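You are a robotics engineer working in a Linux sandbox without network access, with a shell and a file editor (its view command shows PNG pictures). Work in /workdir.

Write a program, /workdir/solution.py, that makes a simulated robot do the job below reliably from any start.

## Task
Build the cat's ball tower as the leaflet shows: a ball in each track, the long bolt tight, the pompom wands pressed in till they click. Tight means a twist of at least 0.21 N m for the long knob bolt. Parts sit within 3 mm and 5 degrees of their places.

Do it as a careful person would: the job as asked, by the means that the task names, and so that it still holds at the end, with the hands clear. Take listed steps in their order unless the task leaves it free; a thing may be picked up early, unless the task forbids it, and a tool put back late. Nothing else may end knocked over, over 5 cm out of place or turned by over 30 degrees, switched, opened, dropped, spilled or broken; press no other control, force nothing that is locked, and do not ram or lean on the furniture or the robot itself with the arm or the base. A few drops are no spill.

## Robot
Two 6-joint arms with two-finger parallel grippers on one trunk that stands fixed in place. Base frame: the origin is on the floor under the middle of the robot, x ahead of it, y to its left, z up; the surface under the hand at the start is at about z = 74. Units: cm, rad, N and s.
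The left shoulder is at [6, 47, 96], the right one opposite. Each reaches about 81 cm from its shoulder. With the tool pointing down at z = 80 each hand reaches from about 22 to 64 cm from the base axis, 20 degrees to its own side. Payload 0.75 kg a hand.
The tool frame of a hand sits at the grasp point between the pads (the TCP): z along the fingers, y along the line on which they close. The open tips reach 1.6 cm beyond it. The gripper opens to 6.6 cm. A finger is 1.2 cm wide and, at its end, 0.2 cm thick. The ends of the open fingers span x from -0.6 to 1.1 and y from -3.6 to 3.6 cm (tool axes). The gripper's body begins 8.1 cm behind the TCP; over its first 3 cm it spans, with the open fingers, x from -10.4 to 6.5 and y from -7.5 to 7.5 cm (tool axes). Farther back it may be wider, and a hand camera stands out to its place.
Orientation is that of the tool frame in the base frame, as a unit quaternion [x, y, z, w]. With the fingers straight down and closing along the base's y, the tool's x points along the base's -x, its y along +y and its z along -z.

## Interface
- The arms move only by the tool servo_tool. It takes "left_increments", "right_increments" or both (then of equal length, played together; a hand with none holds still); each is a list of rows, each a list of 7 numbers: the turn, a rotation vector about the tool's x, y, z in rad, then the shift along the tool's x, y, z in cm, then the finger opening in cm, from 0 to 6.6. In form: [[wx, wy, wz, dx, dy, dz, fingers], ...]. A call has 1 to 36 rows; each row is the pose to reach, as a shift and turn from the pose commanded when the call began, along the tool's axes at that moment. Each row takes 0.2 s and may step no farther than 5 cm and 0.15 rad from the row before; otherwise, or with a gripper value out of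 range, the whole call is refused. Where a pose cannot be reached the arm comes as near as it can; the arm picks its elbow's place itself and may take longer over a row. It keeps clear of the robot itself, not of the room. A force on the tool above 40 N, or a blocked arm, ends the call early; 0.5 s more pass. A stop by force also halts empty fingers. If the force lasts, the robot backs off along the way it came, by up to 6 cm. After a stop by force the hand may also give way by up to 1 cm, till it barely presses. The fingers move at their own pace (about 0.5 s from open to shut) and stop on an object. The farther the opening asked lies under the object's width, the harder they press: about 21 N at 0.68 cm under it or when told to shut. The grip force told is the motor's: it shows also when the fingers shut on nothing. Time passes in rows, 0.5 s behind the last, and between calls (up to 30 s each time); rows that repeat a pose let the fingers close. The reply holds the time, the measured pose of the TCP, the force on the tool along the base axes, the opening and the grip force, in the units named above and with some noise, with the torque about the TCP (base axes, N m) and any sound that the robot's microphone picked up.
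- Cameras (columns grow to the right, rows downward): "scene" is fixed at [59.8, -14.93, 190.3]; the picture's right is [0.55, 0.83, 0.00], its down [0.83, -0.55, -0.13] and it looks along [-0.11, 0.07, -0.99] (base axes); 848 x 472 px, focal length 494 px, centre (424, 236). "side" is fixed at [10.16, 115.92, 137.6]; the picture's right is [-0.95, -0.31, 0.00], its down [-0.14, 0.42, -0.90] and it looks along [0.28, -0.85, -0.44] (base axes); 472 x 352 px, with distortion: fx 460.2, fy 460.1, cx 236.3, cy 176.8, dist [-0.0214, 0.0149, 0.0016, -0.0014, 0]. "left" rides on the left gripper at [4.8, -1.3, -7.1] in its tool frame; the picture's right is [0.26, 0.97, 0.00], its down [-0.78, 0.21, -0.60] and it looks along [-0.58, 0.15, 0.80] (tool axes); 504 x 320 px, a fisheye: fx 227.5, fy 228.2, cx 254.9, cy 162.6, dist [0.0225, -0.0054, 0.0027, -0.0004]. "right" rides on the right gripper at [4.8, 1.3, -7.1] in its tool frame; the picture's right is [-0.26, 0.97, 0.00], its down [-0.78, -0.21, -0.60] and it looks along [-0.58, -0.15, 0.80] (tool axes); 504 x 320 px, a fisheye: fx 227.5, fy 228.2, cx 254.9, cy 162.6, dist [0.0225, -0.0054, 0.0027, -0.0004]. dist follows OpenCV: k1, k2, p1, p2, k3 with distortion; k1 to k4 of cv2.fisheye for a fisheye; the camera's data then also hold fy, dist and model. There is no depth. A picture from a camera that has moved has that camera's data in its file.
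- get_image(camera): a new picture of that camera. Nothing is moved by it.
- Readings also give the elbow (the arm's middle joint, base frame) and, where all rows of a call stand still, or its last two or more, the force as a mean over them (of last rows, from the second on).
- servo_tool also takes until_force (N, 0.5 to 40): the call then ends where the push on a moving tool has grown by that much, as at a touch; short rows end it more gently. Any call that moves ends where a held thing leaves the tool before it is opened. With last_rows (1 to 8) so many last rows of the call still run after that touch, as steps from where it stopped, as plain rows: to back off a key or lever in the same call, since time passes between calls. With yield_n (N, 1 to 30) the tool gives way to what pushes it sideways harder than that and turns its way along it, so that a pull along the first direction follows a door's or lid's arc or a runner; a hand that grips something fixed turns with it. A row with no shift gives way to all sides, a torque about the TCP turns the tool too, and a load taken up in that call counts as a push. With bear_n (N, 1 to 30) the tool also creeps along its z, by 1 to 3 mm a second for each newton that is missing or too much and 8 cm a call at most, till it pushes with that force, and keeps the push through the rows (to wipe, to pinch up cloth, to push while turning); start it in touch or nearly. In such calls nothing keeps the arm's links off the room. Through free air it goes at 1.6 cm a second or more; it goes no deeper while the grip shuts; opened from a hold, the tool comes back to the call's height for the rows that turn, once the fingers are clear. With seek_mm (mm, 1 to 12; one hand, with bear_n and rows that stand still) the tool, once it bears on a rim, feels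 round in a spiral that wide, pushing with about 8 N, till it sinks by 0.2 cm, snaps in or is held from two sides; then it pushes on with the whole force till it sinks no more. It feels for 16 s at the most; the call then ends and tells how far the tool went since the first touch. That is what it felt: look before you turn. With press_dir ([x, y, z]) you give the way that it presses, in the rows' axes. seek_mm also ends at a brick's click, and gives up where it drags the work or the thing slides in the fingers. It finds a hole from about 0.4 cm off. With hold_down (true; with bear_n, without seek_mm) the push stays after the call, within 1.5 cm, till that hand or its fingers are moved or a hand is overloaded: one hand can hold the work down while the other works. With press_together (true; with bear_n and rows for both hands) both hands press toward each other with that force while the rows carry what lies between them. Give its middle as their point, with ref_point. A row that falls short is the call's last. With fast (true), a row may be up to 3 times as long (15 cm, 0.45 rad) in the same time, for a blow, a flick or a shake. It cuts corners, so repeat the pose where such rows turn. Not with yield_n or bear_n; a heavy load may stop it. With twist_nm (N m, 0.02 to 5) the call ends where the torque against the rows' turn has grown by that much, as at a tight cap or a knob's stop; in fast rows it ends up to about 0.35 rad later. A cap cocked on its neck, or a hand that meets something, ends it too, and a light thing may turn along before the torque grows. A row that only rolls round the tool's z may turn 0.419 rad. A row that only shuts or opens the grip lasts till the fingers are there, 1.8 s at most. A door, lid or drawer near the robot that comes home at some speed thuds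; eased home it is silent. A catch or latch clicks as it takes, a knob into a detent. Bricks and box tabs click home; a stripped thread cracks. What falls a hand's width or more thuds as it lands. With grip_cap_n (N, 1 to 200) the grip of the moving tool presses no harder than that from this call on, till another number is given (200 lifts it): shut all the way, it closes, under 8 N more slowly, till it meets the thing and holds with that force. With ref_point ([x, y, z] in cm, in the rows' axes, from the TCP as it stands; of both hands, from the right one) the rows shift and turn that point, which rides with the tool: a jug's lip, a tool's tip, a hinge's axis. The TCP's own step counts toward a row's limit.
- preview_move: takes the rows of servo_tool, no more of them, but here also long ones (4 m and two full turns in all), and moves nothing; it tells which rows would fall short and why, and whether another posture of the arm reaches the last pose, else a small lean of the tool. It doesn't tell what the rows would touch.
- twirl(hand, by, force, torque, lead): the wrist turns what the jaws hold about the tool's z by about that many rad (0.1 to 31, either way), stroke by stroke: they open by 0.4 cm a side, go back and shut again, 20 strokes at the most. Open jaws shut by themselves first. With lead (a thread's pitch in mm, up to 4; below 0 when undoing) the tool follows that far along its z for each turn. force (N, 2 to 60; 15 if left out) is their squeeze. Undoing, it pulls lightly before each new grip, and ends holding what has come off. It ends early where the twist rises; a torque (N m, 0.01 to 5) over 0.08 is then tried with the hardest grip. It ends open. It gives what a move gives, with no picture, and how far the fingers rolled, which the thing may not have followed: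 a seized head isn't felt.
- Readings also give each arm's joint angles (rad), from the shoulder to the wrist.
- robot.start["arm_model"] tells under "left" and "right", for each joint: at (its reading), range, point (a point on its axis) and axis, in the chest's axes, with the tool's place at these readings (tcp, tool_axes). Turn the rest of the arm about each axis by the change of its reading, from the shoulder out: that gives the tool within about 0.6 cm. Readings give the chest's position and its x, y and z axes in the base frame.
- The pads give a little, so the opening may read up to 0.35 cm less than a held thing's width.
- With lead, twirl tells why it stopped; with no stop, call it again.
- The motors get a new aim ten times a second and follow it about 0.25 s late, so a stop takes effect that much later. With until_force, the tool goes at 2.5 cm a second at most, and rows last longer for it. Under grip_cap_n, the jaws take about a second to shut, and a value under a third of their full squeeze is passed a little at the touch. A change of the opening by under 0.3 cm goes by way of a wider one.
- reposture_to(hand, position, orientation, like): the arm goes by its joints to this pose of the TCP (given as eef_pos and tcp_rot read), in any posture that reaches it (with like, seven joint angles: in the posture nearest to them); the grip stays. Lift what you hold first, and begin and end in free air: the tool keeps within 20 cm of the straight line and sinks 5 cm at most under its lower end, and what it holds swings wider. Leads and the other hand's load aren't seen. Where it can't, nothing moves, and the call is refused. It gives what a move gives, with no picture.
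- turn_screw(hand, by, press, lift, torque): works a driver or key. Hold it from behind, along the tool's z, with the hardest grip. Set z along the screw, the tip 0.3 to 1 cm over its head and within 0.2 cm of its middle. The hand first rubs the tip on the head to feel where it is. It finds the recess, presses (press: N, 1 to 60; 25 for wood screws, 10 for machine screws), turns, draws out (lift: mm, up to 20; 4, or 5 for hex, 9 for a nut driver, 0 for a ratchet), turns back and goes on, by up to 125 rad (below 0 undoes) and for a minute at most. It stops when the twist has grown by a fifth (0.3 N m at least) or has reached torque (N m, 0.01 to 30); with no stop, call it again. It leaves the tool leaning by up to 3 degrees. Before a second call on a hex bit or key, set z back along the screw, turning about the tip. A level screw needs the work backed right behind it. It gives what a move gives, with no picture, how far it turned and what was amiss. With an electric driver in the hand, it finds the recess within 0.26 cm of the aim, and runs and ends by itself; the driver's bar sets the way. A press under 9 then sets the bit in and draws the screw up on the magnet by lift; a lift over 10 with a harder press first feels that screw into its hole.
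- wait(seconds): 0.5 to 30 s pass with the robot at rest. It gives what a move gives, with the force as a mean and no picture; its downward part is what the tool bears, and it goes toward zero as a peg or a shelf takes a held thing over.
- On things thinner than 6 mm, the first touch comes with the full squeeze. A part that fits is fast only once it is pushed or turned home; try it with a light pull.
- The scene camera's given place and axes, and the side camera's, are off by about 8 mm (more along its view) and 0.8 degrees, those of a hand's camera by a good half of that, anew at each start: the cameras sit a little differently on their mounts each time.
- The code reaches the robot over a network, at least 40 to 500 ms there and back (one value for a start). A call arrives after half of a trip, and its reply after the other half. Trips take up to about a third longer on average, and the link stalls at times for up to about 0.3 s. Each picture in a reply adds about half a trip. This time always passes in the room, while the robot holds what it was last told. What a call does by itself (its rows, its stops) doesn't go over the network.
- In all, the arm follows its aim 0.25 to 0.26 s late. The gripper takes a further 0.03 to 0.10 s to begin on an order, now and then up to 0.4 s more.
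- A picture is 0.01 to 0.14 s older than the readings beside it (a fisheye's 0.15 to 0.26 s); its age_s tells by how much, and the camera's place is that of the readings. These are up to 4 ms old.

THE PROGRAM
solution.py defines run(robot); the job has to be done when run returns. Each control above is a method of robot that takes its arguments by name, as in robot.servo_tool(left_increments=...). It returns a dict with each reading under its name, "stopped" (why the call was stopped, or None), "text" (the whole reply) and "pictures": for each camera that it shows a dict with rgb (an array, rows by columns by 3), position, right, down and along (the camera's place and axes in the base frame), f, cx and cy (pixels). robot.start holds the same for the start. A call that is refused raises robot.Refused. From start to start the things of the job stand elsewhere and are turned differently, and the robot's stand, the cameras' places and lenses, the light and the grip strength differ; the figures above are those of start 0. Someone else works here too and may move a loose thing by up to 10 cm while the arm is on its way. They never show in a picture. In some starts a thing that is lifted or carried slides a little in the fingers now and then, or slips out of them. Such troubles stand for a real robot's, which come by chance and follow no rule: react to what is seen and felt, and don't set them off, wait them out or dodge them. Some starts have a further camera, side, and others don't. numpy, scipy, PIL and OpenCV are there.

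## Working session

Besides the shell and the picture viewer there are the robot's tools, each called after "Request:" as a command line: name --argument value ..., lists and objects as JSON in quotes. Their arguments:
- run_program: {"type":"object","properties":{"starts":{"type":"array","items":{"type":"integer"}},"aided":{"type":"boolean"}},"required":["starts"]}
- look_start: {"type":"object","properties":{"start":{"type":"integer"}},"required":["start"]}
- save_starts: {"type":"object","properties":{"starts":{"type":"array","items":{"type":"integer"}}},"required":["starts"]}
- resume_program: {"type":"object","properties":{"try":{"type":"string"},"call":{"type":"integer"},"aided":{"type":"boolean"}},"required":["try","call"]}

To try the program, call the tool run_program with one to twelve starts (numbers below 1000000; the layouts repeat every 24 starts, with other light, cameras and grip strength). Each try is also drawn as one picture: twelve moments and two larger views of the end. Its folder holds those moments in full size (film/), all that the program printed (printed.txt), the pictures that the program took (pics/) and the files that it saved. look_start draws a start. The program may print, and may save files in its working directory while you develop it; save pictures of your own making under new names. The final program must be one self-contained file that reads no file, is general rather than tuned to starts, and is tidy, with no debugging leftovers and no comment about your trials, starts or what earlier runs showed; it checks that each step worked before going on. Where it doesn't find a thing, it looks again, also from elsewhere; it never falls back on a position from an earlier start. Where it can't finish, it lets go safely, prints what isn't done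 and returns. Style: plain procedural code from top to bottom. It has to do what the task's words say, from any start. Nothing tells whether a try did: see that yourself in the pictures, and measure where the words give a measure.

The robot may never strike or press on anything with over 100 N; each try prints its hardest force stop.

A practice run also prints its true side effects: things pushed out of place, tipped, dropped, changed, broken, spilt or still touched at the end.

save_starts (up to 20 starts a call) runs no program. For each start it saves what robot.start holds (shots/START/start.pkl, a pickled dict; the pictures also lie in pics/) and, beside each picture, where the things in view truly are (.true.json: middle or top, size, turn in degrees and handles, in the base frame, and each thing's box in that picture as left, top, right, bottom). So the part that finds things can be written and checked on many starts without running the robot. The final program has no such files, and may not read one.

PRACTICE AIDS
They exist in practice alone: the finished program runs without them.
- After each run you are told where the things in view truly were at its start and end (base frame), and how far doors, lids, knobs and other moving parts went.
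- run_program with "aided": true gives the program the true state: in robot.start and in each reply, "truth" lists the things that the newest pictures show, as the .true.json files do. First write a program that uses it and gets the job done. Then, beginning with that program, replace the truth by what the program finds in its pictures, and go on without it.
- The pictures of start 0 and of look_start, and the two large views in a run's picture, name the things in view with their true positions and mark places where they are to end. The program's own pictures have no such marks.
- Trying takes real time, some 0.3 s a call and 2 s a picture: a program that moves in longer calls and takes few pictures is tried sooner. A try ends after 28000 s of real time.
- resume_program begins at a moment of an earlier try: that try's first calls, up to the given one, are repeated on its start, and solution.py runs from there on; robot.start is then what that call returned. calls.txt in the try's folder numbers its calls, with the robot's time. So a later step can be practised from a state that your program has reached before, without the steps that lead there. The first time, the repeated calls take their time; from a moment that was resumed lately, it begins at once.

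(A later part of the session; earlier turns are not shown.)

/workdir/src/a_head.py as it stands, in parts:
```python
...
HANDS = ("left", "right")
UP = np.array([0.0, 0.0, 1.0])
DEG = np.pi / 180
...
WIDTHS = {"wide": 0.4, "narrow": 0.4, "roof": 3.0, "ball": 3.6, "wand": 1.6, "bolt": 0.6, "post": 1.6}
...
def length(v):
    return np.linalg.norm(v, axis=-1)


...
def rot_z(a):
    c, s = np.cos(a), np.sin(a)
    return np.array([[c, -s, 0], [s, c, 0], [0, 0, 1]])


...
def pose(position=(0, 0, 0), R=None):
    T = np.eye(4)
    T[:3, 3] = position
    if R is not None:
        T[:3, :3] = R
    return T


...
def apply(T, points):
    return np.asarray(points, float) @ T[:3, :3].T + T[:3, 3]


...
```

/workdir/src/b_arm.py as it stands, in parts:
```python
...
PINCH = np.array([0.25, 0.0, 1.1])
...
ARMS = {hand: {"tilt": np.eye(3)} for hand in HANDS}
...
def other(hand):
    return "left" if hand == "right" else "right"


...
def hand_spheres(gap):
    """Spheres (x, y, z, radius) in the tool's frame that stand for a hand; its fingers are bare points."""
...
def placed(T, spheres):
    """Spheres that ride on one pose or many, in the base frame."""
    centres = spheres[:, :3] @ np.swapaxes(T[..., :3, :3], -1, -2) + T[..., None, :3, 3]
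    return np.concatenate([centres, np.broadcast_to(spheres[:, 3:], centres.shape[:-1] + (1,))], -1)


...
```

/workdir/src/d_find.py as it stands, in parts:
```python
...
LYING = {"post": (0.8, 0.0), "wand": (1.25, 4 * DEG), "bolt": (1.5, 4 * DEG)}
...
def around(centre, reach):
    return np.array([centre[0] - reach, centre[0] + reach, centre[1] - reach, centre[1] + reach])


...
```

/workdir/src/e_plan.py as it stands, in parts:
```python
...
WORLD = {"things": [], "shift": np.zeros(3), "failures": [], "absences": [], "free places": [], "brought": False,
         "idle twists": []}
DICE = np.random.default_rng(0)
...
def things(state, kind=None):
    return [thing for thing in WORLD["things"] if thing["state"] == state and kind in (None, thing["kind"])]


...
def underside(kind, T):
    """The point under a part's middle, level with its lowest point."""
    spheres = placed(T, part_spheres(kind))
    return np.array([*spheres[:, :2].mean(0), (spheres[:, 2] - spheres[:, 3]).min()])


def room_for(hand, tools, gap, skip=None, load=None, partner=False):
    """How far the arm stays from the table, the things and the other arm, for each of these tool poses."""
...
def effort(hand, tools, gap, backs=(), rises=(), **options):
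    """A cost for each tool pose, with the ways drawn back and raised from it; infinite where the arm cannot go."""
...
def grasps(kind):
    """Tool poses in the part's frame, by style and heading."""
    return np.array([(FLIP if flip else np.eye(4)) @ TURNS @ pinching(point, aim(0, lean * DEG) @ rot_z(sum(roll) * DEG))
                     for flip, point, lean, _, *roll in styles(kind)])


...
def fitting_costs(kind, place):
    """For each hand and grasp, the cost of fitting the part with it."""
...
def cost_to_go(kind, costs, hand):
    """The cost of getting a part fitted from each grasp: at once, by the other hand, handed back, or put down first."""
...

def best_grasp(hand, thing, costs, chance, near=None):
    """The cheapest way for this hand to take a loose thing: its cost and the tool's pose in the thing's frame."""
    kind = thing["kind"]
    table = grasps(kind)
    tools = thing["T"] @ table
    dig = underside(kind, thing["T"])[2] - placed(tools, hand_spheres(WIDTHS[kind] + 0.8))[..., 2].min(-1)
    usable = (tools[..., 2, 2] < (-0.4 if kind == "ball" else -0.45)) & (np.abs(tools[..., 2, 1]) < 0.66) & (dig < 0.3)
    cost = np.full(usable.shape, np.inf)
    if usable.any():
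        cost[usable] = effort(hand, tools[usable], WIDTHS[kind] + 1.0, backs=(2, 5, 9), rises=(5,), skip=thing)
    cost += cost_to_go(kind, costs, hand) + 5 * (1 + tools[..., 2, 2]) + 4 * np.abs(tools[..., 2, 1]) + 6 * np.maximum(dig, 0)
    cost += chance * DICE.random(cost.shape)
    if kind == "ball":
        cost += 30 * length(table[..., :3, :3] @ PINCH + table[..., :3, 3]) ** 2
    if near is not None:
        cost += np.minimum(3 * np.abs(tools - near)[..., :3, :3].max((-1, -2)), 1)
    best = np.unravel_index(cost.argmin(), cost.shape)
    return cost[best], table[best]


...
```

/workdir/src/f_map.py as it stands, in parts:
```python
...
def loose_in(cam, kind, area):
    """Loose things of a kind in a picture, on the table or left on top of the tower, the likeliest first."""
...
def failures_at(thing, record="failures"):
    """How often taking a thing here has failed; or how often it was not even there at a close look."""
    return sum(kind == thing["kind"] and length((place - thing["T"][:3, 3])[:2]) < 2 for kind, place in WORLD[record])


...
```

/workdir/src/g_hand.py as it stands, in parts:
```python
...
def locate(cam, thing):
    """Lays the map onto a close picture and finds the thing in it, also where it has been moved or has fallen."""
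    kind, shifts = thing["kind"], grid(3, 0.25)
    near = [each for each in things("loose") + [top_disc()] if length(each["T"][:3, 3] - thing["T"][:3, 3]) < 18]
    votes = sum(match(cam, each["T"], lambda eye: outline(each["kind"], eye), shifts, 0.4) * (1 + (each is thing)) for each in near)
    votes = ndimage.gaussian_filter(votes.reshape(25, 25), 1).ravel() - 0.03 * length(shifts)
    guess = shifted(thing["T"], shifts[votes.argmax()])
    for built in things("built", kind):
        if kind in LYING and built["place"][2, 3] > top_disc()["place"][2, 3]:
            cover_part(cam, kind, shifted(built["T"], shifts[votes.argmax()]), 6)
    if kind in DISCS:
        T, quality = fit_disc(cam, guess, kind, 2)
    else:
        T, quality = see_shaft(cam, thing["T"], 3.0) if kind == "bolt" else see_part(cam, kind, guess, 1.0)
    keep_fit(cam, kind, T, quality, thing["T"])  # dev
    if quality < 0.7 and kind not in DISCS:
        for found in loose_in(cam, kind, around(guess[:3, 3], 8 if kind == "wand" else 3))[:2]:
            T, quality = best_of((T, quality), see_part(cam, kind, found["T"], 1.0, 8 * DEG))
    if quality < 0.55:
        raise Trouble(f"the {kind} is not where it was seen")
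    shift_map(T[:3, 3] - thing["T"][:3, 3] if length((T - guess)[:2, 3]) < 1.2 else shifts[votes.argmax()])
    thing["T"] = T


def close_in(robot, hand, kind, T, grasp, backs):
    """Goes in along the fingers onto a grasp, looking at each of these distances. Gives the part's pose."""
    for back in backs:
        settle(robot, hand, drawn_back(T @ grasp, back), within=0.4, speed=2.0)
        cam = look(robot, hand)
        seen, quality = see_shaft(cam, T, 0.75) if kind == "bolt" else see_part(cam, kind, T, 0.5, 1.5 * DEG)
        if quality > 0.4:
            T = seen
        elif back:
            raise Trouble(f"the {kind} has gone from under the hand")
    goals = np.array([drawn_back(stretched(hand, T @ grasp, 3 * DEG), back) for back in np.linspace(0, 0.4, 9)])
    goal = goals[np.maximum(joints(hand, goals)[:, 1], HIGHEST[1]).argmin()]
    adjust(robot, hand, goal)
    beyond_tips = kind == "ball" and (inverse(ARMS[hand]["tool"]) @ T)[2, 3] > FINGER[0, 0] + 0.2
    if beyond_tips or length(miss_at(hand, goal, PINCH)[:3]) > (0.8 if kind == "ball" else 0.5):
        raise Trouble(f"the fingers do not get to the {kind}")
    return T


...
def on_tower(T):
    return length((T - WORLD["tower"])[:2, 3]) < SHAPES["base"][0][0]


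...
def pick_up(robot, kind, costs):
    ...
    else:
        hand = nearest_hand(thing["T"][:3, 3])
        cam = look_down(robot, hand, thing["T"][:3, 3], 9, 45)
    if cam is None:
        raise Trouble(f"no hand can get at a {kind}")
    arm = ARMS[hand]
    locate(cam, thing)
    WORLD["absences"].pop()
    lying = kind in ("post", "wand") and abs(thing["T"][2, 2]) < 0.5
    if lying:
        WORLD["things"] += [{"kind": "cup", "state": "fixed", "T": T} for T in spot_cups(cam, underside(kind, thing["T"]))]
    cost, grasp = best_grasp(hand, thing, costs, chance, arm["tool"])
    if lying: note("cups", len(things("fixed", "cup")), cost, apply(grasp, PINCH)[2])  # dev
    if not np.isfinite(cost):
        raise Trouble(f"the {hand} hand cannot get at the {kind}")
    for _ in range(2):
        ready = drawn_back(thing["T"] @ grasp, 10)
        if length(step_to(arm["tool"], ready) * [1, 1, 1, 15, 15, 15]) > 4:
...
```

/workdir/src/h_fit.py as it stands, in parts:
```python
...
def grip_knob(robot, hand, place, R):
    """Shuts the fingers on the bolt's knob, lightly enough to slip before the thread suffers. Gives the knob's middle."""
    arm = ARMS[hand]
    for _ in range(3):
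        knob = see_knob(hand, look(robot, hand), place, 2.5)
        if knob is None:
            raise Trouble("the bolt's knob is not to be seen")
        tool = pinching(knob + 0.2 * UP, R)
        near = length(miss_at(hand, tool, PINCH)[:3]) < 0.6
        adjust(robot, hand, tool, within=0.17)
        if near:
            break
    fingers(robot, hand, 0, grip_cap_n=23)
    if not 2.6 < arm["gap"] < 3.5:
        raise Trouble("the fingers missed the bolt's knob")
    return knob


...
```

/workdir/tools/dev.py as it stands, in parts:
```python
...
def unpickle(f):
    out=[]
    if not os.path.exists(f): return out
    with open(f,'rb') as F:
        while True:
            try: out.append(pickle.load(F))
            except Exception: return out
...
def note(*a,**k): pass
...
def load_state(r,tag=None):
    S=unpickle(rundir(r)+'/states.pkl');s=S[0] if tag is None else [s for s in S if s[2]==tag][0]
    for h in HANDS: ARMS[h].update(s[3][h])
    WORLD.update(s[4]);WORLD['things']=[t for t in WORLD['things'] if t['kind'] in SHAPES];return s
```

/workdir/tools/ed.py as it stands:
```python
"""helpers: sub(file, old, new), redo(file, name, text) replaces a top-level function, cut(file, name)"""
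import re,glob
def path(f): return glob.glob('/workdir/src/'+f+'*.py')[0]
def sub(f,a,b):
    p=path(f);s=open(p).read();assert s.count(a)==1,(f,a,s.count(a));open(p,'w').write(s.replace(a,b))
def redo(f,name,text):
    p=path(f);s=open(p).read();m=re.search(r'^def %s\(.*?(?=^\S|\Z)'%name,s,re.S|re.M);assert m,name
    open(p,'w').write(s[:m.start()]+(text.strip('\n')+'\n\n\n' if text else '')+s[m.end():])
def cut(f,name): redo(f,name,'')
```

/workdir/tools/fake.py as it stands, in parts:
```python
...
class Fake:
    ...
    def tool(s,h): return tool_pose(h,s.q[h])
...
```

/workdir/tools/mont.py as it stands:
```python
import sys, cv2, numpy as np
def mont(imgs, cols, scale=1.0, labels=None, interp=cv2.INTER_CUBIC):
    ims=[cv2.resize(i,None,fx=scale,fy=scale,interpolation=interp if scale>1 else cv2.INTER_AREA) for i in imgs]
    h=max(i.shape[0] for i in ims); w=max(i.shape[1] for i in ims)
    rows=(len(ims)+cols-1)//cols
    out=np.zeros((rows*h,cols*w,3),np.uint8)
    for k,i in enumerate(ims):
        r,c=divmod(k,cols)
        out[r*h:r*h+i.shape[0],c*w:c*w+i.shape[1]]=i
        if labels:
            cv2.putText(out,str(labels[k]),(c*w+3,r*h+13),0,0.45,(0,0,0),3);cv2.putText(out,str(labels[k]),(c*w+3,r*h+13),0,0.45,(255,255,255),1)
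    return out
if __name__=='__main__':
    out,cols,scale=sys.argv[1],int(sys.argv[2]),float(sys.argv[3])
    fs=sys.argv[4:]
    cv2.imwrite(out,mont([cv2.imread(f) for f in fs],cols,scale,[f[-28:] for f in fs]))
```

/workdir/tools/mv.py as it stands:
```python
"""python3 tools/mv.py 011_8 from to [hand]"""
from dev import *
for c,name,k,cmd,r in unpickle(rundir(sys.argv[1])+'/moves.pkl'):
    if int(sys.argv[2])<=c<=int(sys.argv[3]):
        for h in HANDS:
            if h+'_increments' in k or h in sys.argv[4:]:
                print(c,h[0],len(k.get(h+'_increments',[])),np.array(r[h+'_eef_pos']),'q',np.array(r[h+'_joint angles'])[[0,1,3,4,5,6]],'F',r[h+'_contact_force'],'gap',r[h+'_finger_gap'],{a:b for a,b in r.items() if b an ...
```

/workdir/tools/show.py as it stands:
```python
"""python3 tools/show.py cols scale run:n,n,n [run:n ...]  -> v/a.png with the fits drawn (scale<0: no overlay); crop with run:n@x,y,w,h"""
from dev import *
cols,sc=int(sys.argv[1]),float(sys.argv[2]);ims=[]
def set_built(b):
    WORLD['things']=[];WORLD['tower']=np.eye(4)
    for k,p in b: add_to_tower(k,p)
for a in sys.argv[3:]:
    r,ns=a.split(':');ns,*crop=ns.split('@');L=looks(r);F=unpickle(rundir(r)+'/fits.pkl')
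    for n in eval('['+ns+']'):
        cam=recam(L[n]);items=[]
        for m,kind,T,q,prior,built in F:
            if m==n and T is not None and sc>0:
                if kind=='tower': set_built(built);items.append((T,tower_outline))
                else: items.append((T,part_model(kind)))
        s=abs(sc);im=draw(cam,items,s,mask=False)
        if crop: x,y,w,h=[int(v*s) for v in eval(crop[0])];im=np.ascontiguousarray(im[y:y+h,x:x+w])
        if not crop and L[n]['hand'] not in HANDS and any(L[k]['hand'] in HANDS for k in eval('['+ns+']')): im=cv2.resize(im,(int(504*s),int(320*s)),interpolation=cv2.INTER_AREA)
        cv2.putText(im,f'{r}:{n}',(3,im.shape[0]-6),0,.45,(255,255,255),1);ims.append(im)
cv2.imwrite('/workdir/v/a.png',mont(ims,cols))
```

```bash
cd /workdir && ls runs | tr '\n' ' ' | cut -c1-1500; echo; grep -l "stroke " runs/*/log.txt | tr '\n' ' '; echo; grep -n -i "crack" runs/*/log.txt | head; grep -n "TIGHT\|TWIST_RISE" src/a_head.py; for r in $(grep -l "\] key " runs/*/log.txt); do echo == $r; grep -E "\] key |stroke " $r | sed -E 's/tower \[[^]]*\]//; s/ +/ /g' | cut -c1-130 | awk 'NR==1 || NR>15' | head -14; done
```

```text
003_start0 004_start0 004_start10 004_start6 005_start0 005_start1 005_start10 005_start18 006_start0 006_start10 007_start10 008_start4 009_start0 009_start1 009_start10 009_start12 009_start18 009_start3 009_start4 009_start6 010_start0 010_start1 010_start10 010_start3 010_start4 010_start6 011_start0 011_start1 011_start11 011_start13 011_start16 011_start2 011_start21 011_start3 011_start4 011_start5 011_start8 011_start9 012_start24 012_start25 012_start26 012_start27 012_start28 012_start31 012_start34 012_start37 012_start40 012_start43 012_start44 012_start47 013_start44 014_start44 015_start49 015_start51 015_start52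 015_start53 015_start56 015_start57 015_start60 015_start61 015_start64 015_start66 015_start69 015_start70 016_start72 016_start74 016_start78 016_start79 016_start82 016_start83 016_start86 016_start87 016_start89 016_start91 016_start92 016_start95 017_start100 017_start105 017_start108 017_start109 017_start110 017_start111 017_start112 017_start117 017_start118 017_start97 017_start98 017_start99 

runs/014_start44/log.txt runs/015_start49/log.txt runs/015_start52/log.txt runs/015_start53/log.txt runs/015_start56/log.txt runs/015_start57/log.txt runs/015_start66/log.txt runs/016_start72/log.txt runs/016_start78/log.txt runs/016_start79/log.txt runs/016_start82/log.txt runs/016_start83/log.txt runs/016_start89/log.txt runs/016_start91/log.txt runs/016_start92/log.txt runs/016_start95/log.txt runs/017_start100/log.txt runs/017_start108/log.txt runs/017_start109/log.txt runs/017_start110/log.txt runs/017_start111/log.txt runs/017_start118/log.txt runs/017_start97/log.txt runs/017_start98/log.txt runs/017_start99/log.txt 
51:TIGHT = 0.21
53:TWIST_RISE = 0.17
== runs/011_start0/log.txt
[0 0s] key 3642 True 14 3
== runs/011_start1/log.txt
[0 0s] key 3237 True 200 7
== runs/011_start11/log.txt
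[0 0s] key 3477 True 200 7
== runs/011_start13/log.txt
[0 0s] key 2848 False 200 3
== runs/011_start16/log.txt
[0 0s] key 3621 True 200 7
== runs/011_start2/log.txt
[0 0s] key 3434 True 14 3
== runs/011_start21/log.txt
[0 0s] key 3309 False 200 7
== runs/011_start3/log.txt
[0 0s] key 3409 False 200 3
== runs/011_start4/log.txt
[0 0s] key 2888 True 200 3
== runs/011_start5/log.txt
[0 0s] key 3418 False 14 3
== runs/011_start8/log.txt
[0 0s] key 3603 False 14 3
== runs/011_start9/log.txt
[0 0s] key 3470 False 14 7
== runs/012_start24/log.txt
[0 0s] key 3334 14 8
== runs/012_start25/log.txt
[0 0s] key 3639 14 8
== runs/012_start26/log.txt
[0 0s] key 3299 14 4
== runs/012_start27/log.txt
[0 0s] key 3416 200 4
== runs/012_start28/log.txt
[0 0s] key 3532 200 8
== runs/012_start31/log.txt
[0 0s] key 3302 14 8
== runs/012_start34/log.txt
[0 0s] key 3535 14 8
== runs/012_start37/log.txt
[0 0s] key 2861 200 8
== runs/012_start40/log.txt
[0 0s] key 4345 200 4
== runs/012_start43/log.txt
[0 0s] key 3839 14 8
== runs/012_start44/log.txt
[0 0s] key 3436 200 8
== runs/012_start47/log.txt
[0 0s] key 2762 14 4
== runs/013_start44/log.txt
[596 0s] key 200 4
== runs/014_start44/log.txt
[596 0s] key 200 4
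[765 1309s] stroke 14 h 0.2 gap 3.0 -2.14 T [-0.14 0.1 0.07] [ 0.28 -0.24 0.15] F [-10.1 -11.9 0.7] miss [ 0.1 -0.21 -0.16 -0.34 0
[771 1322s] stroke 15 h 0.17 gap 3.07 -2.16 T [ 0.1 -0.08 -0.06] [ 0.3 -0.13 0.16] F [-10.6 -14.4 1.5] miss [ 0.12 -0.18 -0.15 -0.
[777 1334s] stroke 16 h 0.1 gap 3.06 -2.14 T [-0.28 0.19 0.07] [ 0.24 -0.06 0.1 ] F [ -9.7 -13.6 2.2] miss [ 0.12 -0.19 -0.11 -0.3
[783 1347s] stroke 17 h 0.03 gap 3.0 -2.22 T [-0.12 -0.03 0.02] [ 0.31 -0.07 0.14] F [-10.2 -14.6 2.8] miss [ 0.09 -0.15 -0.15 -0.
[791 1362s] stroke 18 h -0.1 gap 3.07 -2.21 T [ 0.26 -0.34 -0.11] [ 0.28 -0.08 0.15] F [-10.6 -15.4 2.5] miss [-0.05 0. -0.15 -0.1
[801 1378s] stroke 19 h 0.08 gap 3.06 -2.2 T [-0.22 0.16 0.16] [ 0.27 -0.09 0.16] F [-11. -14.3 1.5] miss [ 0.14 -0.23 -0.14 -0.23
[807 1393s] stroke 20 h 0.0 gap 3.0 -2.93 T [-0.23 -0.06 0. ] [ 0.17 -0.06 0.33] F [ -9.8 -13.8 0.9] miss [ 0.05 -0.13 -0.11 0.18 
[813 1408s] stroke 21 h 0.05 gap 3.03 -3.46 T [ 0.14 -0.28 -0.13] [0.32 0.02 0.17] F [-12.8 -15.6 1.7] miss [ 0.27 -0.17 0.02 0.28
[819 1423s] stroke 22 h 0.1 gap 3.07 -4.12 T [-0.18 0.16 0.08] [0.12 0.24 0.06] F [-0.3 -0.7 5.6] miss [ 0.37 -0.25 0.16 0.3 -0.49
[826 1439s] stroke 23 h -0.1 gap 3.08 -4.23 T [ 0.11 -0.05 0.08] [0.06 0.18 0.26] F [-0.5 -0.4 5.2] miss [ 0.12 -0.06 0.11 0.64 -0
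[833 1455s] stroke 24 h 0.0 gap 3.08 -4.77 T [-0.16 0.09 0. ] [ 0.22 -0.08 0.36] F [-10.3 -13.2 0.9] miss [ 0.18 -0.13 0.15 0.51 -
[839 1469s] stroke 25 h 0.0 gap 3.07 -5.1 T [ 0.22 -0.38 -0.02] [ 0.19 -0.08 0.3 ] F [-11. -13.9 -0.2] miss [ 0.21 -0.11 0.18 0.65
[845 1483s] stroke 26 h 0.05 gap 3.07 -5.35 T [ 0.12 -0.1 -0.1 ] [-0.07 0.22 0.2 ] F [3.8 2.9 6.7] miss [ 0.19 -0.16 0.15 0.37 0.2
```

```bash
cd /workdir && cat > tools/t.py <<'E'
from dev import *
import re
for r in ['runs/014_start44','runs/015_start49','runs/015_start52','runs/015_start53','runs/015_start56','runs/015_start57','runs/015_start66']+sorted(glob.glob('runs/01[67]_*')):
    log=open(r+'/log.txt').read()
    cs=[int(c) for c in re.findall(r'\[(\d+) \d+s\] stroke \d',log)]
    if not cs: continue
    M=unpickle(r+'/moves.pkl');D={m[0]:m for m in M}
    def yaw(c):
        for m in M:
            if c<=m[0]<c+7 and m[4].get('truth'):
                t={t['name']:t for t in m[4]['truth']}
                if 'long knob bolt' in t and 'ball tower base' in t: return t['long knob bolt']['yaw']-t['ball tower base']['yaw']
    Y=[yaw(c) for c in cs]
    out=[]
    for i,c in enumerate(cs):
        R=D[c][4];z=Rotation.from_quat(R['right_tcp_rot']).as_matrix()[:,2]
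        d='?' if i==0 or Y[i] is None or Y[i-1] is None else '%d'%(-((Y[i]-Y[i-1]+180)%360-180))
        out.append('%s:%d(%d)'%(d,100*np.dot(R['right_wrist_torque'],z)/z[2],round(100*R['right_finger_gap'])-300))
    if sum(y is not None for y in Y)>5 or r<'runs/016': print(r[5:],'grip',np.median([D[c][4]['right_grasp_force'] for c in cs]),' '.join(out[13:]))
E
python3 tools/t.py; sed -n 48,56p src/a_head.py
```

```text
014_start44 grip 21.8 71:-1(7) 70:1(0) 70:0(7) 71:-3(6) 70:-3(0) 71:0(7) 71:1(6) 65:23(0) 37:-1(3) 5:-3(7) 4:20(8) 1:24(8) 1:20(7) 1:21(7) 1:24(6) 0:-6(4) 2:26(6) 1:33(4) 1:34(3) 0:-9(4) 1:34(2) 1:25(2) 2:17(0) 0:-10(3) 0:-8(2)
015_start49 grip 33.0 ?:-15(-2) ?:0(-2) ?:-6(-2) ?:-3(-2) ?:-6(-2) ?:-11(-2) ?:0(-2) ?:-4(-2) ?:-12(-2) ?:-8(-2) ?:-10(-2) ?:-13(-2) ?:-9(-2) ?:-15(1) ?:-9(1) ?:4(1) ?:-4(1) ?:0(1) ?:-7(1) ?:-12(1) ?:-5(1) ?:-7(-2) ?:-16(4) ?:-16(-2) ?:-11(1) ?:-8(7) ?:-18(4) ?:-13(-2) ?:-16(1) ?:1(7) ?:4(4) ?:15(4) ?:11(4) ?:19(4)
015_start52 grip 33.0 ?:5(-3) ?:7(-3) ?:4(-3) ?:13(-3) ?:10(-3) ?:3(-3) ?:12(-3) ?:-16(-3) ?:16(-3) ?:14(-3) ?:18(-3) ?:16(-3) ?:24(-3) ?:23(-3) ?:20(-3) ?:29(-3) ?:27(-3) ?:29(-3) ?:33(-3) ?:30(-3) ?:33(-3) ?:41(-3)
015_start53 grip 33.05 ?:2(-1) ?:5(-1) ?:10(0) ?:-17(0) ?:15(0) ?:22(0) ?:21(0) ?:32(0) ?:46(0) ?:33(0) ?:49(0)
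015_start56 grip 23.0 ?:4(6) ?:1(7) ?:12(0) ?:2(5) ?:6(7) ?:2(2) ?:3(4) ?:11(8) ?:-16(2) ?:18(1) ?:18(1) ?:23(1) ?:23(1) ?:24(2) ?:16(2) ?:17(2) ?:21(2) ?:36(2) ?:20(2) ?:21(2) ?:25(2) ?:32(0) ?:26(0) ?:31(0) ?:38(0) ?:35(0) ?:33(0) ?:41(1) ?:39(1) ?:33(1)
015_start57 grip 33.1 90:2(-1) 90:5(-3) 89:27(-3) 4:28(-3) 5:35(-1) 4:42(-1)
015_start66 grip 27.7 90:5(0) 75:-6(0) 4:2(0) 5:5(0) 5:4(0) 5:6(0) 72:-10(0) 5:12(0) 4:12(0) 5:13(0) 5:14(0) 5:11(0) 4:19(0) 5:18(0) 5:20(0) 5:21(0) 5:20(0) 5:22(0) 5:26(0) 4:25(0) 5:25(0) 5:16(0) 4:26(0) 5:32(0) 5:36(0) 5:37(0)
016_start78 grip 22.7 90:7(1) 91:6(1) 89:13(1) 25:34(2)
016_start82 grip 21.8 88:7(3) 89:5(3) 88:11(-1) 35:16(4) 4:13(8) 3:24(8) 2:14(4) 2:36(8) 2:33(8)
016_start95 grip 21.45 90:7(0) 89:10(0) 90:11(0) 85:27(2) 1:25(4)
017_start108 grip 20.7 69:7(7) 71:4(4) 66:9(1) 69:10(7) 69:1(7) 69:6(1) 68:0(7) 66:15(7) 17:17(1) 2:9(1) 2:14(4) 2:8(4) 1:5(7) 2:8(7) 1:18(7) 2:15(7) 2:27(7) 1:29(7) 2:24(7) 1:29(7) 1:26(7) 1:23(4) 1:26(4) 2:24(7) 1:28(7) 1:30(7) 0:27(7) 1:23(7) 1:8(1) 1:27(7) 1:25(7) 1:31(7) 1:28(4)
BALL = 1.8
POMPOM, POMPOM_HEIGHT = 1.37, 6.15
SHAFT = 17.9
TIGHT = 0.21
# By how much the bolt's twist grows once the knob bears, in N m a rad.
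TWIST_RISE = 0.17


# ---------------------------------------------------------------- geometry
```

```bash
cd /workdir && python3 - <<'E'
import sys;sys.path.insert(0,'tools')
from ed import *
sub('h','grip_cap_n=23','grip_cap_n=30')
E
grep -E "pick|cups|TROUBLE|rank|trim|gap|fit post" runs/017_start109/log.txt | awk -F'[][ ]' '$2>=484 && $2<=575' | cut -c1-120 | sed -E 's/ +/ /g' | awk '/trim/{l=$0;next} {if(l)print l; l=""; print}'
```

```text
[486 928s] fit post q 0.81 [-1.22 2.1 11.59] axis [-0.01 -0. 1. ] [-0.02 0.02 0.09 0.09 -0.8 -0.01]
[486 928s] fit post q 0.81 [-1.35 2.1 11.74] axis [-0.04 -0. 1. ] [-0.15 0.02 -0.66 0.07 -2.29 -0.26]
[488 933s] pick post left [39.1 16.21 75.19] 6.82 lean 105.0 z -1.05 lying
[490 941s] fit post q 0.89 [38.07 15.17 75.55] axis [-0.48 -0.87 0.06] [ 0.21 0.46 0.36 -2.91 1.59 -0.89]
[490 941s] fit post q 0.89 [38.07 15.17 75.55] axis [-0.48 -0.87 0.06] [-1.04 -1.04 0.36 -2.91 1.59 -0.89]
[490 941s] cups 2 21.47 1.05
[492 944s] fit post q 0.89 [38.62 15.74 75.93] axis [-0.47 -0.88 0.04] [ 0.05 0.07 0.38 0.82 -0.43 0.68]
[492 944s] fit post q 0.89 [38.62 15.74 75.93] axis [-0.47 -0.88 0.04] [ 0.55 0.57 0.38 0.82 -0.43 0.68]
[494 948s] trim [-0.16 0.12 0.03 0.07 0.44 -0.27]
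[495 948s] fit post q 0.87 [38.78 15.66 75.8 ] axis [-0.47 -0.88 0.04] [ 0.17 -0.08 -0.13 0.23 -0.13 -0.11]
[497 953s] trim [ 0.01 0.18 -0.49 0.34 0.06 -0.12]
[498 953s] fit post q 0.82 [38.92 15.65 75.8 ] axis [-0.47 -0.88 0.03] [ 0.14 -0.01 -0. 0.57 -0.31 -0.03]
[498 953s] trim [ 0.14 0.17 -0.51 0.81 -0.19 -0.14]
[498 953s] TROUBLE the fingers do not get to the post 
[503 962s] pick post left [38.85 15.99 75.19] 12.88 lean 75.0 z 1.05 lying
[505 970s] fit post q 0.86 [38.08 15.23 75.7 ] axis [ 0.48 0.88 -0.01] [ 0.24 0.49 0.51 -0.52 0.28 -0.99]
[505 970s] fit post q 0.86 [38.08 15.23 75.7 ] axis [ 0.48 0.88 -0.01] [-0.76 -0.76 0.51 -0.52 0.28 -0.99]
[505 970s] cups 2 22.56 -1.05
[507 973s] fit post q 0.85 [38.63 15.8 76.04] axis [ 0.47 0.88 -0.02] [ 0.05 0.07 0.34 -0.51 0.28 0.52]
[507 973s] fit post q 0.85 [38.63 15.8 76.04] axis [ 0.47 0.88 -0.02] [ 0.55 0.57 0.34 -0.51 0.28 0.52]
[508 976s] trim [-0.18 0.1 -0.19 0.41 0.21 0.04]
[509 976s] fit post q 0.83 [38.8 15.69 75.88] axis [ 0.47 0.88 -0.02] [ 0.17 -0.11 -0.17 -0. 0. -0.03]
[511 980s] trim [ 0.03 0.29 -0.47 0.28 0.15 -0.3 ]
[512 980s] fit post q 0.81 [38.92 15.65 75.86] axis [ 0.47 0.88 -0.02] [ 0.13 -0.04 -0.01 0.36 -0.19 -0.02]
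[512 980s] trim [ 0.16 0.25 -0.49 0.63 -0.08 -0.3 ]
[512 980s] TROUBLE the fingers do not get to the post 
[517 990s] pick post left [38.65 15.91 75.28] 18.32 lean 90.0 z -1.05 lying
[519 1000s] fit post q 0.82 [38.51 15.82 75.8 ] axis [-0.47 -0.88 -0. ] [-0.13 -0.09 0.53 0.21 -0.11 -1.33]
[519 1000s] fit post q 0.82 [38.51 15.82 75.8 ] axis [-0.47 -0.88 -0. ] [-0.13 -0.09 0.53 0.21 -0.11 -1.33]
[519 1000s] cups 2 25.55 -1.05
[521 1003s] fit post q 0.78 [38.79 16.02 76.11] axis [-0.47 -0.88 -0.01] [ 0.03 -0.3 0.31 0.14 -0.08 0.17]
[521 1003s] fit post q 0.78 [38.79 16.02 76.11] axis [-0.47 -0.88 -0.01] [ 0.28 0.2 0.31 0.14 -0.08 0.17]
[522 1006s] trim [-0.17 -0. -0.06 0.53 0.1 0.02]
[523 1006s] fit post q 0.83 [38.92 15.91 76.11] axis [-0.47 -0.88 -0.01] [ 0.13 -0.11 -0. 0.13 -0.07 -0.18]
[525 1011s] trim [-0.06 0.27 -0.49 0.66 0.21 0.24]
[526 1011s] fit post q 0.85 [39. 15.94 76.14] axis [-0.47 -0.88 -0.01] [ 0.09 0.03 0.03 0.13 -0.07 -0.11]
[526 1011s] trim [ 0.03 0.3 -0.46 0.78 0.05 0.1 ]
[526 1011s] TROUBLE the fingers do not get to the post 
[531 1022s] pick post left [38.72 15.96 75.28] 24.61 lean 90.0 z 1.05 lying
[533 1032s] fit post q 0.83 [38.65 15.94 75.62] axis [-0.47 -0.88 -0.02] [-0.07 -0.02 0.34 1.06 -0.56 -1.35]
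[533 1032s] fit post q 0.83 [38.65 15.94 75.62] axis [-0.47 -0.88 -0.02] [-0.07 -0.02 0.34 1.06 -0.56 -1.35]
[533 1032s] cups 2 26.97 -1.05
[535 1034s] fit post q 0.8 [38.85 16.12 75.94] axis [-0.47 -0.89 -0.01] [-0.05 -0.32 0.32 -0.54 0.28 0.48]
[535 1034s] fit post q 0.8 [38.85 16.12 75.94] axis [-0.47 -0.89 -0.01] [ 0.2 0.18 0.32 -0.54 0.28 0.48]
[536 1038s] trim [-0.16 0.15 -0.13 0.19 0.08 -0.2 ]
[537 1038s] fit post q 0.86 [38.97 16.03 76.03] axis [-0.47 -0.89 -0. ] [ 0.12 -0.1 0.09 -0.34 0.18 -0.01]
[539 1042s] trim [-0.11 0.34 -0.63 0.51 0.46 0.13]
[540 1042s] fit post q 0.89 [39.05 16.03 75.98] axis [-0.47 -0.88 -0.01] [ 0.08 0.01 -0.05 0.14 -0.07 -0.06]
[541 1044s] trim [-0.04 0.35 -0.68 0.74 0.45 0.08]
[541 1044s] TROUBLE the fingers do not get to the post 
[546 1055s] pick post left [38.8 16.05 75.27] 31.16 lean 90.0 z 1.05 lying
[548 1065s] fit post q 0.78 [38.62 15.89 75.87] axis [-0.48 -0.88 0.01] [ 0.07 -0.16 0.59 -0.33 0.17 -1.88]
[548 1065s] fit post q 0.78 [38.62 15.89 75.87] axis [-0.48 -0.88 0.01] [-0.18 -0.16 0.59 -0.33 0.17 -1.88]
[548 1065s] cups 2 26.67 -1.05
[549 1068s] trim [-0.19 0.24 -0. 0.13 0.22 -0.25]
[550 1068s] fit post q 0.81 [38.72 15.83 75.96] axis [-0.47 -0.88 0.01] [ 0.1 -0.06 0.1 0.01 -0.01 0.15]
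[552 1072s] trim [-0.17 0.26 -0.42 0.63 0.35 0.43]
[553 1072s] fit post q 0.84 [38.8 15.87 75.86] axis [-0.48 -0.88 -0. ] [ 0.08 0.04 -0.11 0.41 -0.23 -0.37]
[555 1076s] trim [-0.08 0.28 -0.55 0.54 0.49 -0.05]
[555 1076s] TROUBLE the fingers do not get to the post 
[560 1086s] pick post left [38.69 16.05 75.21] 36.66 lean 105.0 z -1.05 lying
[562 1094s] fit post q 0.83 [37.96 15.4 75.74] axis [-0.48 -0.88 0.01] [ 0.02 0.35 0.53 -0.64 0.34 -1.08]
[562 1094s] fit post q 0.83 [37.96 15.4 75.74] axis [-0.48 -0.88 0.01] [-0.73 -0.65 0.53 -0.64 0.34 -1.08]
[562 1094s] cups 2 20.91 1.05
[564 1101s] fit post q 0.78 [38.65 15.97 76.08] axis [-0.48 -0.88 -0.01] [ 0.19 -0.18 0.34 1.05 -0.58 -0.47]
[564 1101s] fit post q 0.78 [38.65 15.97 76.08] axis [-0.48 -0.88 -0.01] [ 0.69 0.57 0.34 1.05 -0.58 -0.47]
[565 1104s] trim [-0.13 0.2 0.14 0.54 0.33 0.23]
[566 1104s] fit post q 0.83 [38.79 15.95 76.07] axis [-0.48 -0.88 -0. ] [ 0.14 -0.02 -0.01 -0.29 0.16 0.2 ]
[567 1107s] trim [-0.05 0.06 -0.26 0.09 0.45 0.03]
[568 1107s] fit post q 0.89 [38.89 15.94 76.01] axis [-0.47 -0.88 0.01] [ 0.1 -0. -0.05 -0.72 0.38 0.47]
[570 1110s] trim [ 0.01 0.08 -0.28 -0.55 0.92 0.3 ]
[572 1112s] gap post 1.44
[574 1115s] fit post q 0.89 [38.95 15.99 80.94] axis [-0.46 -0.89 0.02] [ 0.07 -0. 0.18 -0.4 0.21 0.29]
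```

```bash
cd /workdir && grep -E "look [0-9]" runs/017_start109/log.txt | awk -F'[][ ]' '$2>=488 && $2<=575' | tr '\n' ' '; L=$(grep -E "^\[(490|495|498|540|568) .*look [0-9]" runs/017_start109/log.txt | awk '{print $4}' | tr '\n' ',' | sed 's/,$//'); S=$(grep -E "^\[488 .*look [0-9]" runs/017_start109/log.txt | awk '{print $4}'); python3 tools/show.py 3 1.0 017_109:$S@250,60,504,320 017_109:$L; python3 tools/mv.py 017_109 494 499;python3 tools/mv.py 017_109 565 572
```

```text
[488 933s] look 140 scene [490 941s] look 141 left [492 944s] look 142 left [495 948s] look 143 left [498 953s] look 144 left [503 962s] look 145 scene [505 970s] look 146 left [507 973s] look 147 left [509 976s] look 148 left [512 980s] look 149 left [517 990s] look 150 scene [519 1000s] look 151 left [521 1003s] look 152 left [523 1006s] look 153 left [526 1011s] look 154 left [531 1022s] look 155 scene [533 1032s] look 156 left [535 1034s] look 157 left [537 1038s] look 158 left [540 1042s] look 159 left [546 1055s] look 160 scene [548 1065s] look 161 left [550 1068s] look 162 left [553 1072s] look 163 left [560 1086s] look 164 scene [562 1094s] look 165 left [564 1101s] look 166 left [566 1104s] look 167 left [568 1107s] look 168 left [574 1115s] look 169 left 494 l 3 [38.96 14.27 80.49] q [ 0.76  0.7   1.38  0.06  1.24 -1.33] F [10.9, -10.9, -4.4] gap 2.53 {}
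496 l 6 [38.32 14.31 77.44] q [ 0.76  0.75  1.41  0.07  1.16 -1.33] F [3.7, -2.7, 14.6] gap 2.6 {}
497 l 3 [38.35 14.29 77.43] q [ 0.76  0.75  1.42  0.07  1.16 -1.33] F [3.3, -5.3, 19.3] gap 2.66 {}
499 l 2 [38.5  14.24 77.42] q [ 0.76  0.75  1.42  0.06  1.15 -1.33] F [2.7, -2.7, 14.8] gap 3.47 {}
565 l 7 [39.75 14.29 80.26] q [0.75 0.86 1.13 0.05 1.51 1.8 ] F [4.3, -2.7, 3.7] gap 2.29 {}
567 l 5 [38.78 15.   77.36] q [0.75 0.87 1.22 0.05 1.42 1.81] F [5.2, -3.0, 8.1] gap 2.3 {}
569 l 1 [38.8  14.99 77.36] q [0.75 0.87 1.22 0.06 1.42 1.81] F [1.0, -1.1, 11.3] gap 2.33 {}
570 l 1 [38.82 14.98 77.35] q [0.75 0.87 1.22 0.06 1.42 1.81] F [0.2, 0.1, 14.3] gap 2.37 {}
571 l 2 [38.84 14.92 77.2 ] q [0.75 0.87 1.22 0.06 1.41 1.81] F [0.3, -0.4, 12.5] gap 2.01 {}
572 l 2 [38.87 14.92 77.18] q [0.75 0.87 1.22 0.06 1.41 1.81] F [-4.8, 3.3, 11.3] gap 1.44 {}
```

View /workdir/v/a.png

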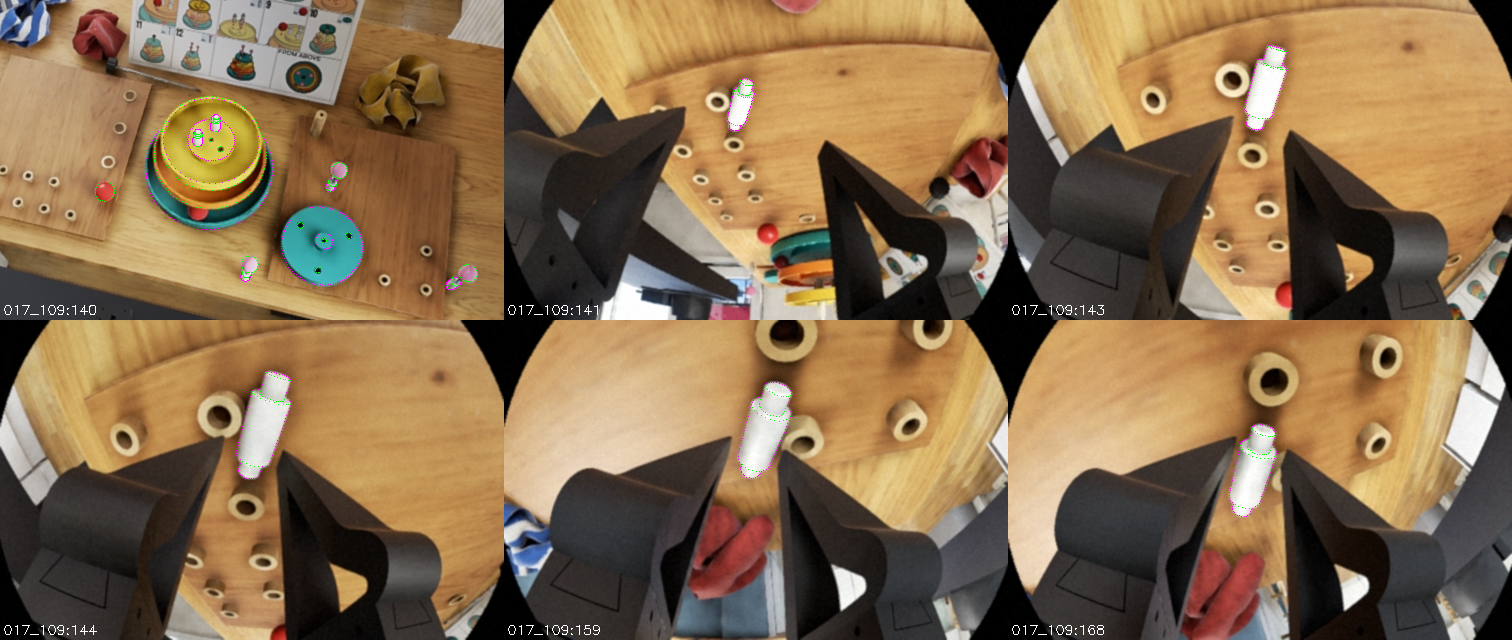

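```bash
cd /workdir && python3 - <<'E'
import sys;sys.path.insert(0,'tools')
from ed import *
redo('e','best_grasp','''def lies(thing):
    return thing["kind"] in LYING and abs(thing["T"][2, 2]) < 0.5


def taking_costs(hand, thing, table):
    """The cost of getting this hand onto a loose thing and away with it, for each grasp in a table."""
    kind, tools = thing["kind"], thing["T"] @ table
    dig = underside(kind, thing["T"])[2] - placed(tools, hand_spheres(WIDTHS[kind] + 0.8))[..., 2].min(-1)
    usable = (tools[..., 2, 2] < (-0.4 if kind == "ball" else -0.45)) & (np.abs(tools[..., 2, 1]) < 0.66)
    usable &= dig < (0.45 if kind == "post" else 0.3)
    cost = np.full(usable.shape, np.inf)
    if usable.any():
        cost[usable] = effort(hand, tools[usable], WIDTHS[kind] + 1.0, backs=(2, 5, 9), rises=(5,), skip=thing)
    if kind == "ball":
        cost += 30 * length(table[..., :3, :3] @ PINCH + table[..., :3, 3]) ** 2
    return cost + 5 * (1 + tools[..., 2, 2]) + 4 * np.abs(tools[..., 2, 1]) + np.interp(dig, (0, 0.3, 0.45), (0, 1.8, 7))


def best_grasp(hand, thing, costs, chance, near=None):
    """The cheapest way for this hand to take a loose thing: its cost and the tool's pose in the thing's frame.

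    For a post that lies awkwardly, the grasps between the usual ones are tried too.
    """
    kind, found = thing["kind"], []
    usual = grasps(kind)
    rest = cost_to_go(kind, costs, hand) + chance * DICE.random(usual.shape[:2])
    for along, spin in product((0, -0.3, 0.3), (0, -3.3, 3.3)):
        table = pose(along * UP, rot_z(spin * DEG)) @ usual
        cost = taking_costs(hand, thing, table) + rest + 5 * abs(along)
        if near is not None:
            cost += np.minimum(3 * np.abs(thing["T"] @ table - near)[..., :3, :3].max((-1, -2)), 1)
        best = np.unravel_index(cost.argmin(), cost.shape)
        found.append((cost[best], table[best]))
        if kind != "post" or not lies(thing) or cost[best] < rest[best] + 6:
            break
    return min(found, key=lambda way: way[0])
''')
redo('g','rank','''def cheapest_way(thing, costs, grown=False):
    """The cost, grasp and hand for taking a loose thing, now or once the tower has grown."""
    present = WORLD["things"]
    WORLD["things"] = present + [{"kind": "tower", "state": "fixed", "T": WORLD["tower"]}] * grown
    ways = [best_grasp(hand, thing, costs, 2 * failures_at(thing)) + (hand,) for hand in HANDS]
    WORLD["things"] = present
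    return min(ways, key=lambda way: way[0])


def rank(thing, costs):
    """How late a loose thing is best taken, with the hand and grasp; early if the growing tower would get in the way."""
    cost, grasp, hand = cheapest_way(thing, costs)
    distance = length((thing["T"] - WORLD["tower"])[:2, 3])
    now = later = min(cost, 100)
    if thing["kind"] in ("post", "ball") and distance < 30:
        later = min(cheapest_way(thing, costs, True)[0], 100)
    if thing["kind"] == "post" and distance < 15:
        now = min(now, 25)
    if thing["kind"] == "ball":
        turn = -(now + later) / 10 + 30 * (failures_at(thing) > 3)
    else:
        turn = now - 1.5 * np.clip(later - now, 0, 25) + (3 if later > now + 25 else 6) * failures_at(thing)
    note("  rank", thing["T"][:3, 3], hand, cost, later) if now > 15 else 0  # dev
    return turn - 8 * thing["score"] - 30 * on_tower(thing["T"]) * (failures_at(thing) < 2), hand, thing, grasp if np.isfinite(cost) else None
''')
sub('g','''        for found in loose_in(cam, kind, around(guess[:3, 3], 8 if kind == "wand" else 3))[:2]:
''','''        reach = 8 if kind == "wand" else 3
        others = loose_in(cam, kind, around(guess[:3, 3], reach))
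        for found in [each for each in others if length((each["T"] - guess)[:3, 3]) < 2 * reach][:2]:
''')
sub('g','''(0.8 if kind == "ball" else 0.5):''','''(0.8 if kind == "ball" or wedged else 0.5):''')
sub('g','''    if beyond_tips or length''','''    wedged = kind == "post" and lies({"kind": kind, "T": T}) and not ARMS[other(hand)]["load"]
    if beyond_tips or length''')
sub('g','''    lying = kind in ("post", "wand") and abs(thing["T"][2, 2]) < 0.5
''','''    lying = kind != "bolt" and lies(thing)
''')
E
grep -E "pick|cups|TROUBLE|rank|STATE" runs/017_start105/log.txt | head -50 | cut -c1-120 | sed -E 's/ +/ /g'
```

```text
[13 36s] STATE 0
[15 41s] rank [60.01 -7.98 75.15] right 37.96 100
[15 41s] pick post right [58.87 -0.55 76.66] 0.43 lean 38.0 z 0.8 
[55 93s] STATE 1
[57 98s] rank [59.31 -8.02 75.15] right 29.96 100
[57 98s] pick post right [59.31 -8.02 75.15] -7.54 lean 75.0 z -1.05 lying
[59 109s] cups 0 34.55 -1.05
[68 124s] TROUBLE the fingers do not get to the post 
[71 131s] rank [59.58 -8.09 75.18] right 29.19 100
[71 131s] pick post right [59.58 -8.09 75.18] -2.31 lean 75.0 z -1.05 lying
[73 142s] cups 0 31.21 -1.05
[86 157s] TROUBLE the fingers do not get to the post 
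[89 164s] rank [60.43 -7.96 75.2 ] left 100 100
[89 164s] pick post right [33.49 -0.78 76.77] 1.42 lean 23.0 z 0.8 
[120 207s] STATE 2
[122 212s] rank [60.56 -8.04 75.2 ] left 100 100
[122 212s] pick post right [39.7 0.65 76.74] 1.44 lean 23.0 z 0.8 
[156 255s] STATE 3
[158 260s] pick ball right [52.53 -0.35 76.22] -0.58 lean 28.0 z 0.0 
[179 309s] STATE 4
[180 309s] pick wide left [56.52 13.79 76.49] 5.12 lean 12.0 z -0.85 
[232 386s] STATE 5
[235 395s] rank [60.51 -7.87 75.13] left 100 100
[235 395s] pick post right [40.07 6.51 76.78] 1.39 lean 31.0 z 0.8 
[270 439s] STATE 6
[272 444s] rank [60.52 -7.86 75.12] left 100 100
[272 444s] pick post right [30.35 11.9 76.75] 1.56 lean 31.0 z 0.8 
[307 488s] STATE 7
[309 493s] rank [60.74 -7.83 75.12] left 100 100
[309 493s] pick post right [38.19 10.74 76.81] 1.76 lean 31.0 z 0.8 
[339 542s] STATE 8
[341 546s] pick ball right [45.93 -4.03 76.21] -0.25 lean 15.0 z 0.0 
[363 591s] STATE 9
[364 591s] pick narrow right [ 58.48 -56.75 76.95] 0.06 lean 0.0 z -0.85 
[398 642s] STATE 10
[401 651s] rank [60.23 -7.64 75.17] left 100 100
[401 651s] pick post left [37.92 28.61 76.7 ] 5.68 lean 12.0 z 1.1 
[450 727s] STATE 11
[452 731s] rank [60.93 -7.87 75.17] left 100 100
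[452 731s] pick post left [32.24 19.29 76.71] 5.7 lean 12.0 z 1.1 
[503 812s] STATE 12
[505 816s] rank [61.25 -7.83 75.16] left 100 100
[505 816s] pick post left [61.25 -7.83 75.16] 112.0 lean lying
[509 827s] TROUBLE the post is not where it was seen 
[512 833s] rank [61.01 -7.83 75.16] left 100 100
[512 833s] pick post left [61.01 -7.83 75.16] 118.0 lean lying
[514 840s] cups 0 inf 0.8
[514 840s] TROUBLE the right hand cannot get at the post 
[518 848s] rank [60.95 -7.8 75.16] left 100 100
[518 848s] pick post left [60.95 -7.8 75.16] 124.0 lean lying
```

```bash
cd /workdir && python3 - <<'E'
import sys;sys.path.insert(0,'tools')
from ed import *
sub('g','(3 if later > now + 25 else 6)','(1.5 if later > now + 25 else 6)')
E
cat > tools/t.py <<'E'
from dev import *
for r,tag in (('017_105',1),('017_105',2),('017_105',3),('017_105',6),('015_57',0),('017_117',0),('017_110',0),('017_109',0)):
    s=load_state(r,tag)
    place=[p for k,p in WORLD['steps'][tag:] if k=='post'][0]
    costs=fitting_costs('post',place)
    for t in things('loose','post'):
        if lies(t):
            t0=time.time();turn,hand,_,g=rank(t,costs);dt=time.time()-t0
            c,g,hand=cheapest_way(t,costs);tool=t['T']@g
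            print(r,tag,t['T'][:3,3],'d %.1f'%length((t['T']-WORLD['tower'])[:2,3]),'turn %.1f cost %.1f'%(turn,c),hand,'%.1fs'%dt,'z',apply(g,PINCH)[2].round(2),'y',tool[2,1].round(2),'dir',tool[:3,2],'room',room_for(hand,tool[None],2.6,skip=t))
E
python3 tools/t.py; grep -E "pick|cups|TROUBLE|rank|fit post|look" runs/017_start117/log.txt | awk -F'[][ ]' '($2>=205 && $2<=222)||($2>=510&&$2<=525)' | cut -c1-120 | sed -E 's/ +/ /g'
```

```text
017_105 1 [58.62 -8.05 75.15] d 14.4 turn -19.1 cost 27.4 right 0.5s z -1.35 y -0.4 dir [ 0.34  0.2  -0.92] room [0.09]
017_105 2 [60.7  -8.12 75.2 ] d 16.0 turn -19.5 cost 23.1 right 0.4s z -1.05 y -0.45 dir [ 0.36  0.27 -0.89] room [0.36]
017_105 3 [60.49 -8.14 75.2 ] d 15.9 turn -20.9 cost 22.1 right 0.4s z -1.05 y -0.45 dir [ 0.36  0.27 -0.89] room [0.34]
017_105 6 [60.55 -7.84 75.13] d 16.2 turn 104.8 cost inf left 0.2s z 0.8 y -0.0 dir [-0.6   0.77  0.21] room [-8.82]
015_57 0 [58.35 -8.68 75.15] d 14.1 turn -19.5 cost 26.3 right 0.6s z -1.05 y -0.34 dir [ 0.28  0.19 -0.94] room [0.05]
017_117 0 [44.54 33.69 75.25] d 49.0 turn -0.9 cost 6.0 left 0.1s z 1.05 y -0.0 dir [ 0. -0. -1.] room [1.7]
017_110 0 [45.87 17.96 75.25] d 30.0 turn 4.4 cost 11.6 left 2.4s z -1.05 y -0.0 dir [ 0. -0. -1.] room [0.19]
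017_109 0 [39.13 15.08 75.2 ] d 42.6 turn -0.1 cost 7.0 left 0.2s z -1.05 y 0.0 dir [-0.12 -0.23 -0.97] room [1.26]
[208 384s] look 62 left
[211 392s] look 63 scene
[211 392s] rank [69.6 9.08 76.83] left 16.91 16.91
[211 392s] pick post left [42.36 25.99 76.81] 5.62 lean 12.0 z 1.1 
[213 401s] look 64 left
[213 401s] fit post q 0.6 [40.94 26.44 76.9 ] axis [-0.08 -0.01 1. ] [-0.17 0.2 0.09 0.4 -4.56 -0.04]
[213 401s] fit post q 0.6 [40.94 26.44 76.9 ] axis [-0.08 -0.01 1. ] [-1.42 0.45 0.09 0.4 -4.56 -0.04]
[215 404s] look 65 left
[215 404s] fit post q 0.38 [40.82 26.86 76.29] axis [-0.08 -0. 1. ] [-0.12 0.43 -0.61 -0.36 0.05 -0.46]
[215 404s] TROUBLE the post has gone from under the hand 
[220 413s] look 66 scene
[220 413s] pick post left [31.68 33.6 76.88] 6.03 lean 12.0 z 1.1 
[222 423s] look 67 left
[222 423s] fit post q 0.9 [31.7 33.8 76.52] axis [ 0.01 -0.02 1. ] [ 0.02 -0.05 -0.36 0.99 0.35 -0.01]
[222 423s] fit post q 0.9 [31.7 33.8 76.52] axis [ 0.01 -0.02 1. ] [ 0.02 0.2 -0.36 0.99 0.35 -0.01]
[513 952s] look 151 left
[513 952s] fit post q 0.97 [43.04 39.68 81.24] axis [-0.03 -0.06 1. ] [-0.09 -0.09 -0.06 -1.07 0.42 0. ]
[515 960s] look 152 left
[515 960s] fit post q 0.95 [39.64 0.34 92.81] axis [0.23 0.95 0.21] [-0.02 -0.01 0.01 -0.15 -0.04 0.35]
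[517 967s] look 153 right
[517 967s] fit post q 0.66 [37.28 -0.37 91.89] axis [0.2 0.96 0.19] [ 0.03 0.26 0.09 -1.27 -0.14 2.27]
[517 967s] fit post q 0.61 [36.76 0.79 91.1 ] axis [0.24 0.94 0.24] [ 0.98 -1.77 1.44 1.74 -0.36 -0.15]
[517 967s] fit post q 0.64 [37.16 -0.1 91.72] axis [0.2 0.96 0.2 ] [ 0.83 -1.09 0.88 -0.97 -0.22 2.14]
[517 967s] fit post q 0.68 [42.35 8.04 98.26] axis [0.28 0.94 0.17] [ 0.1 0.21 0.38 -2.13 1.09 -2.49]
[519 971s] look 154 right
[519 971s] fit post q 0.27 [42.44 8.24 97.95] axis [0.4 0.9 0.17] [ 0.09 0.2 -0.31 -0.26 0.21 -7.69]
[519 971s] TROUBLE the post has gone from under the hand 
[524 988s] look 155 scene
```

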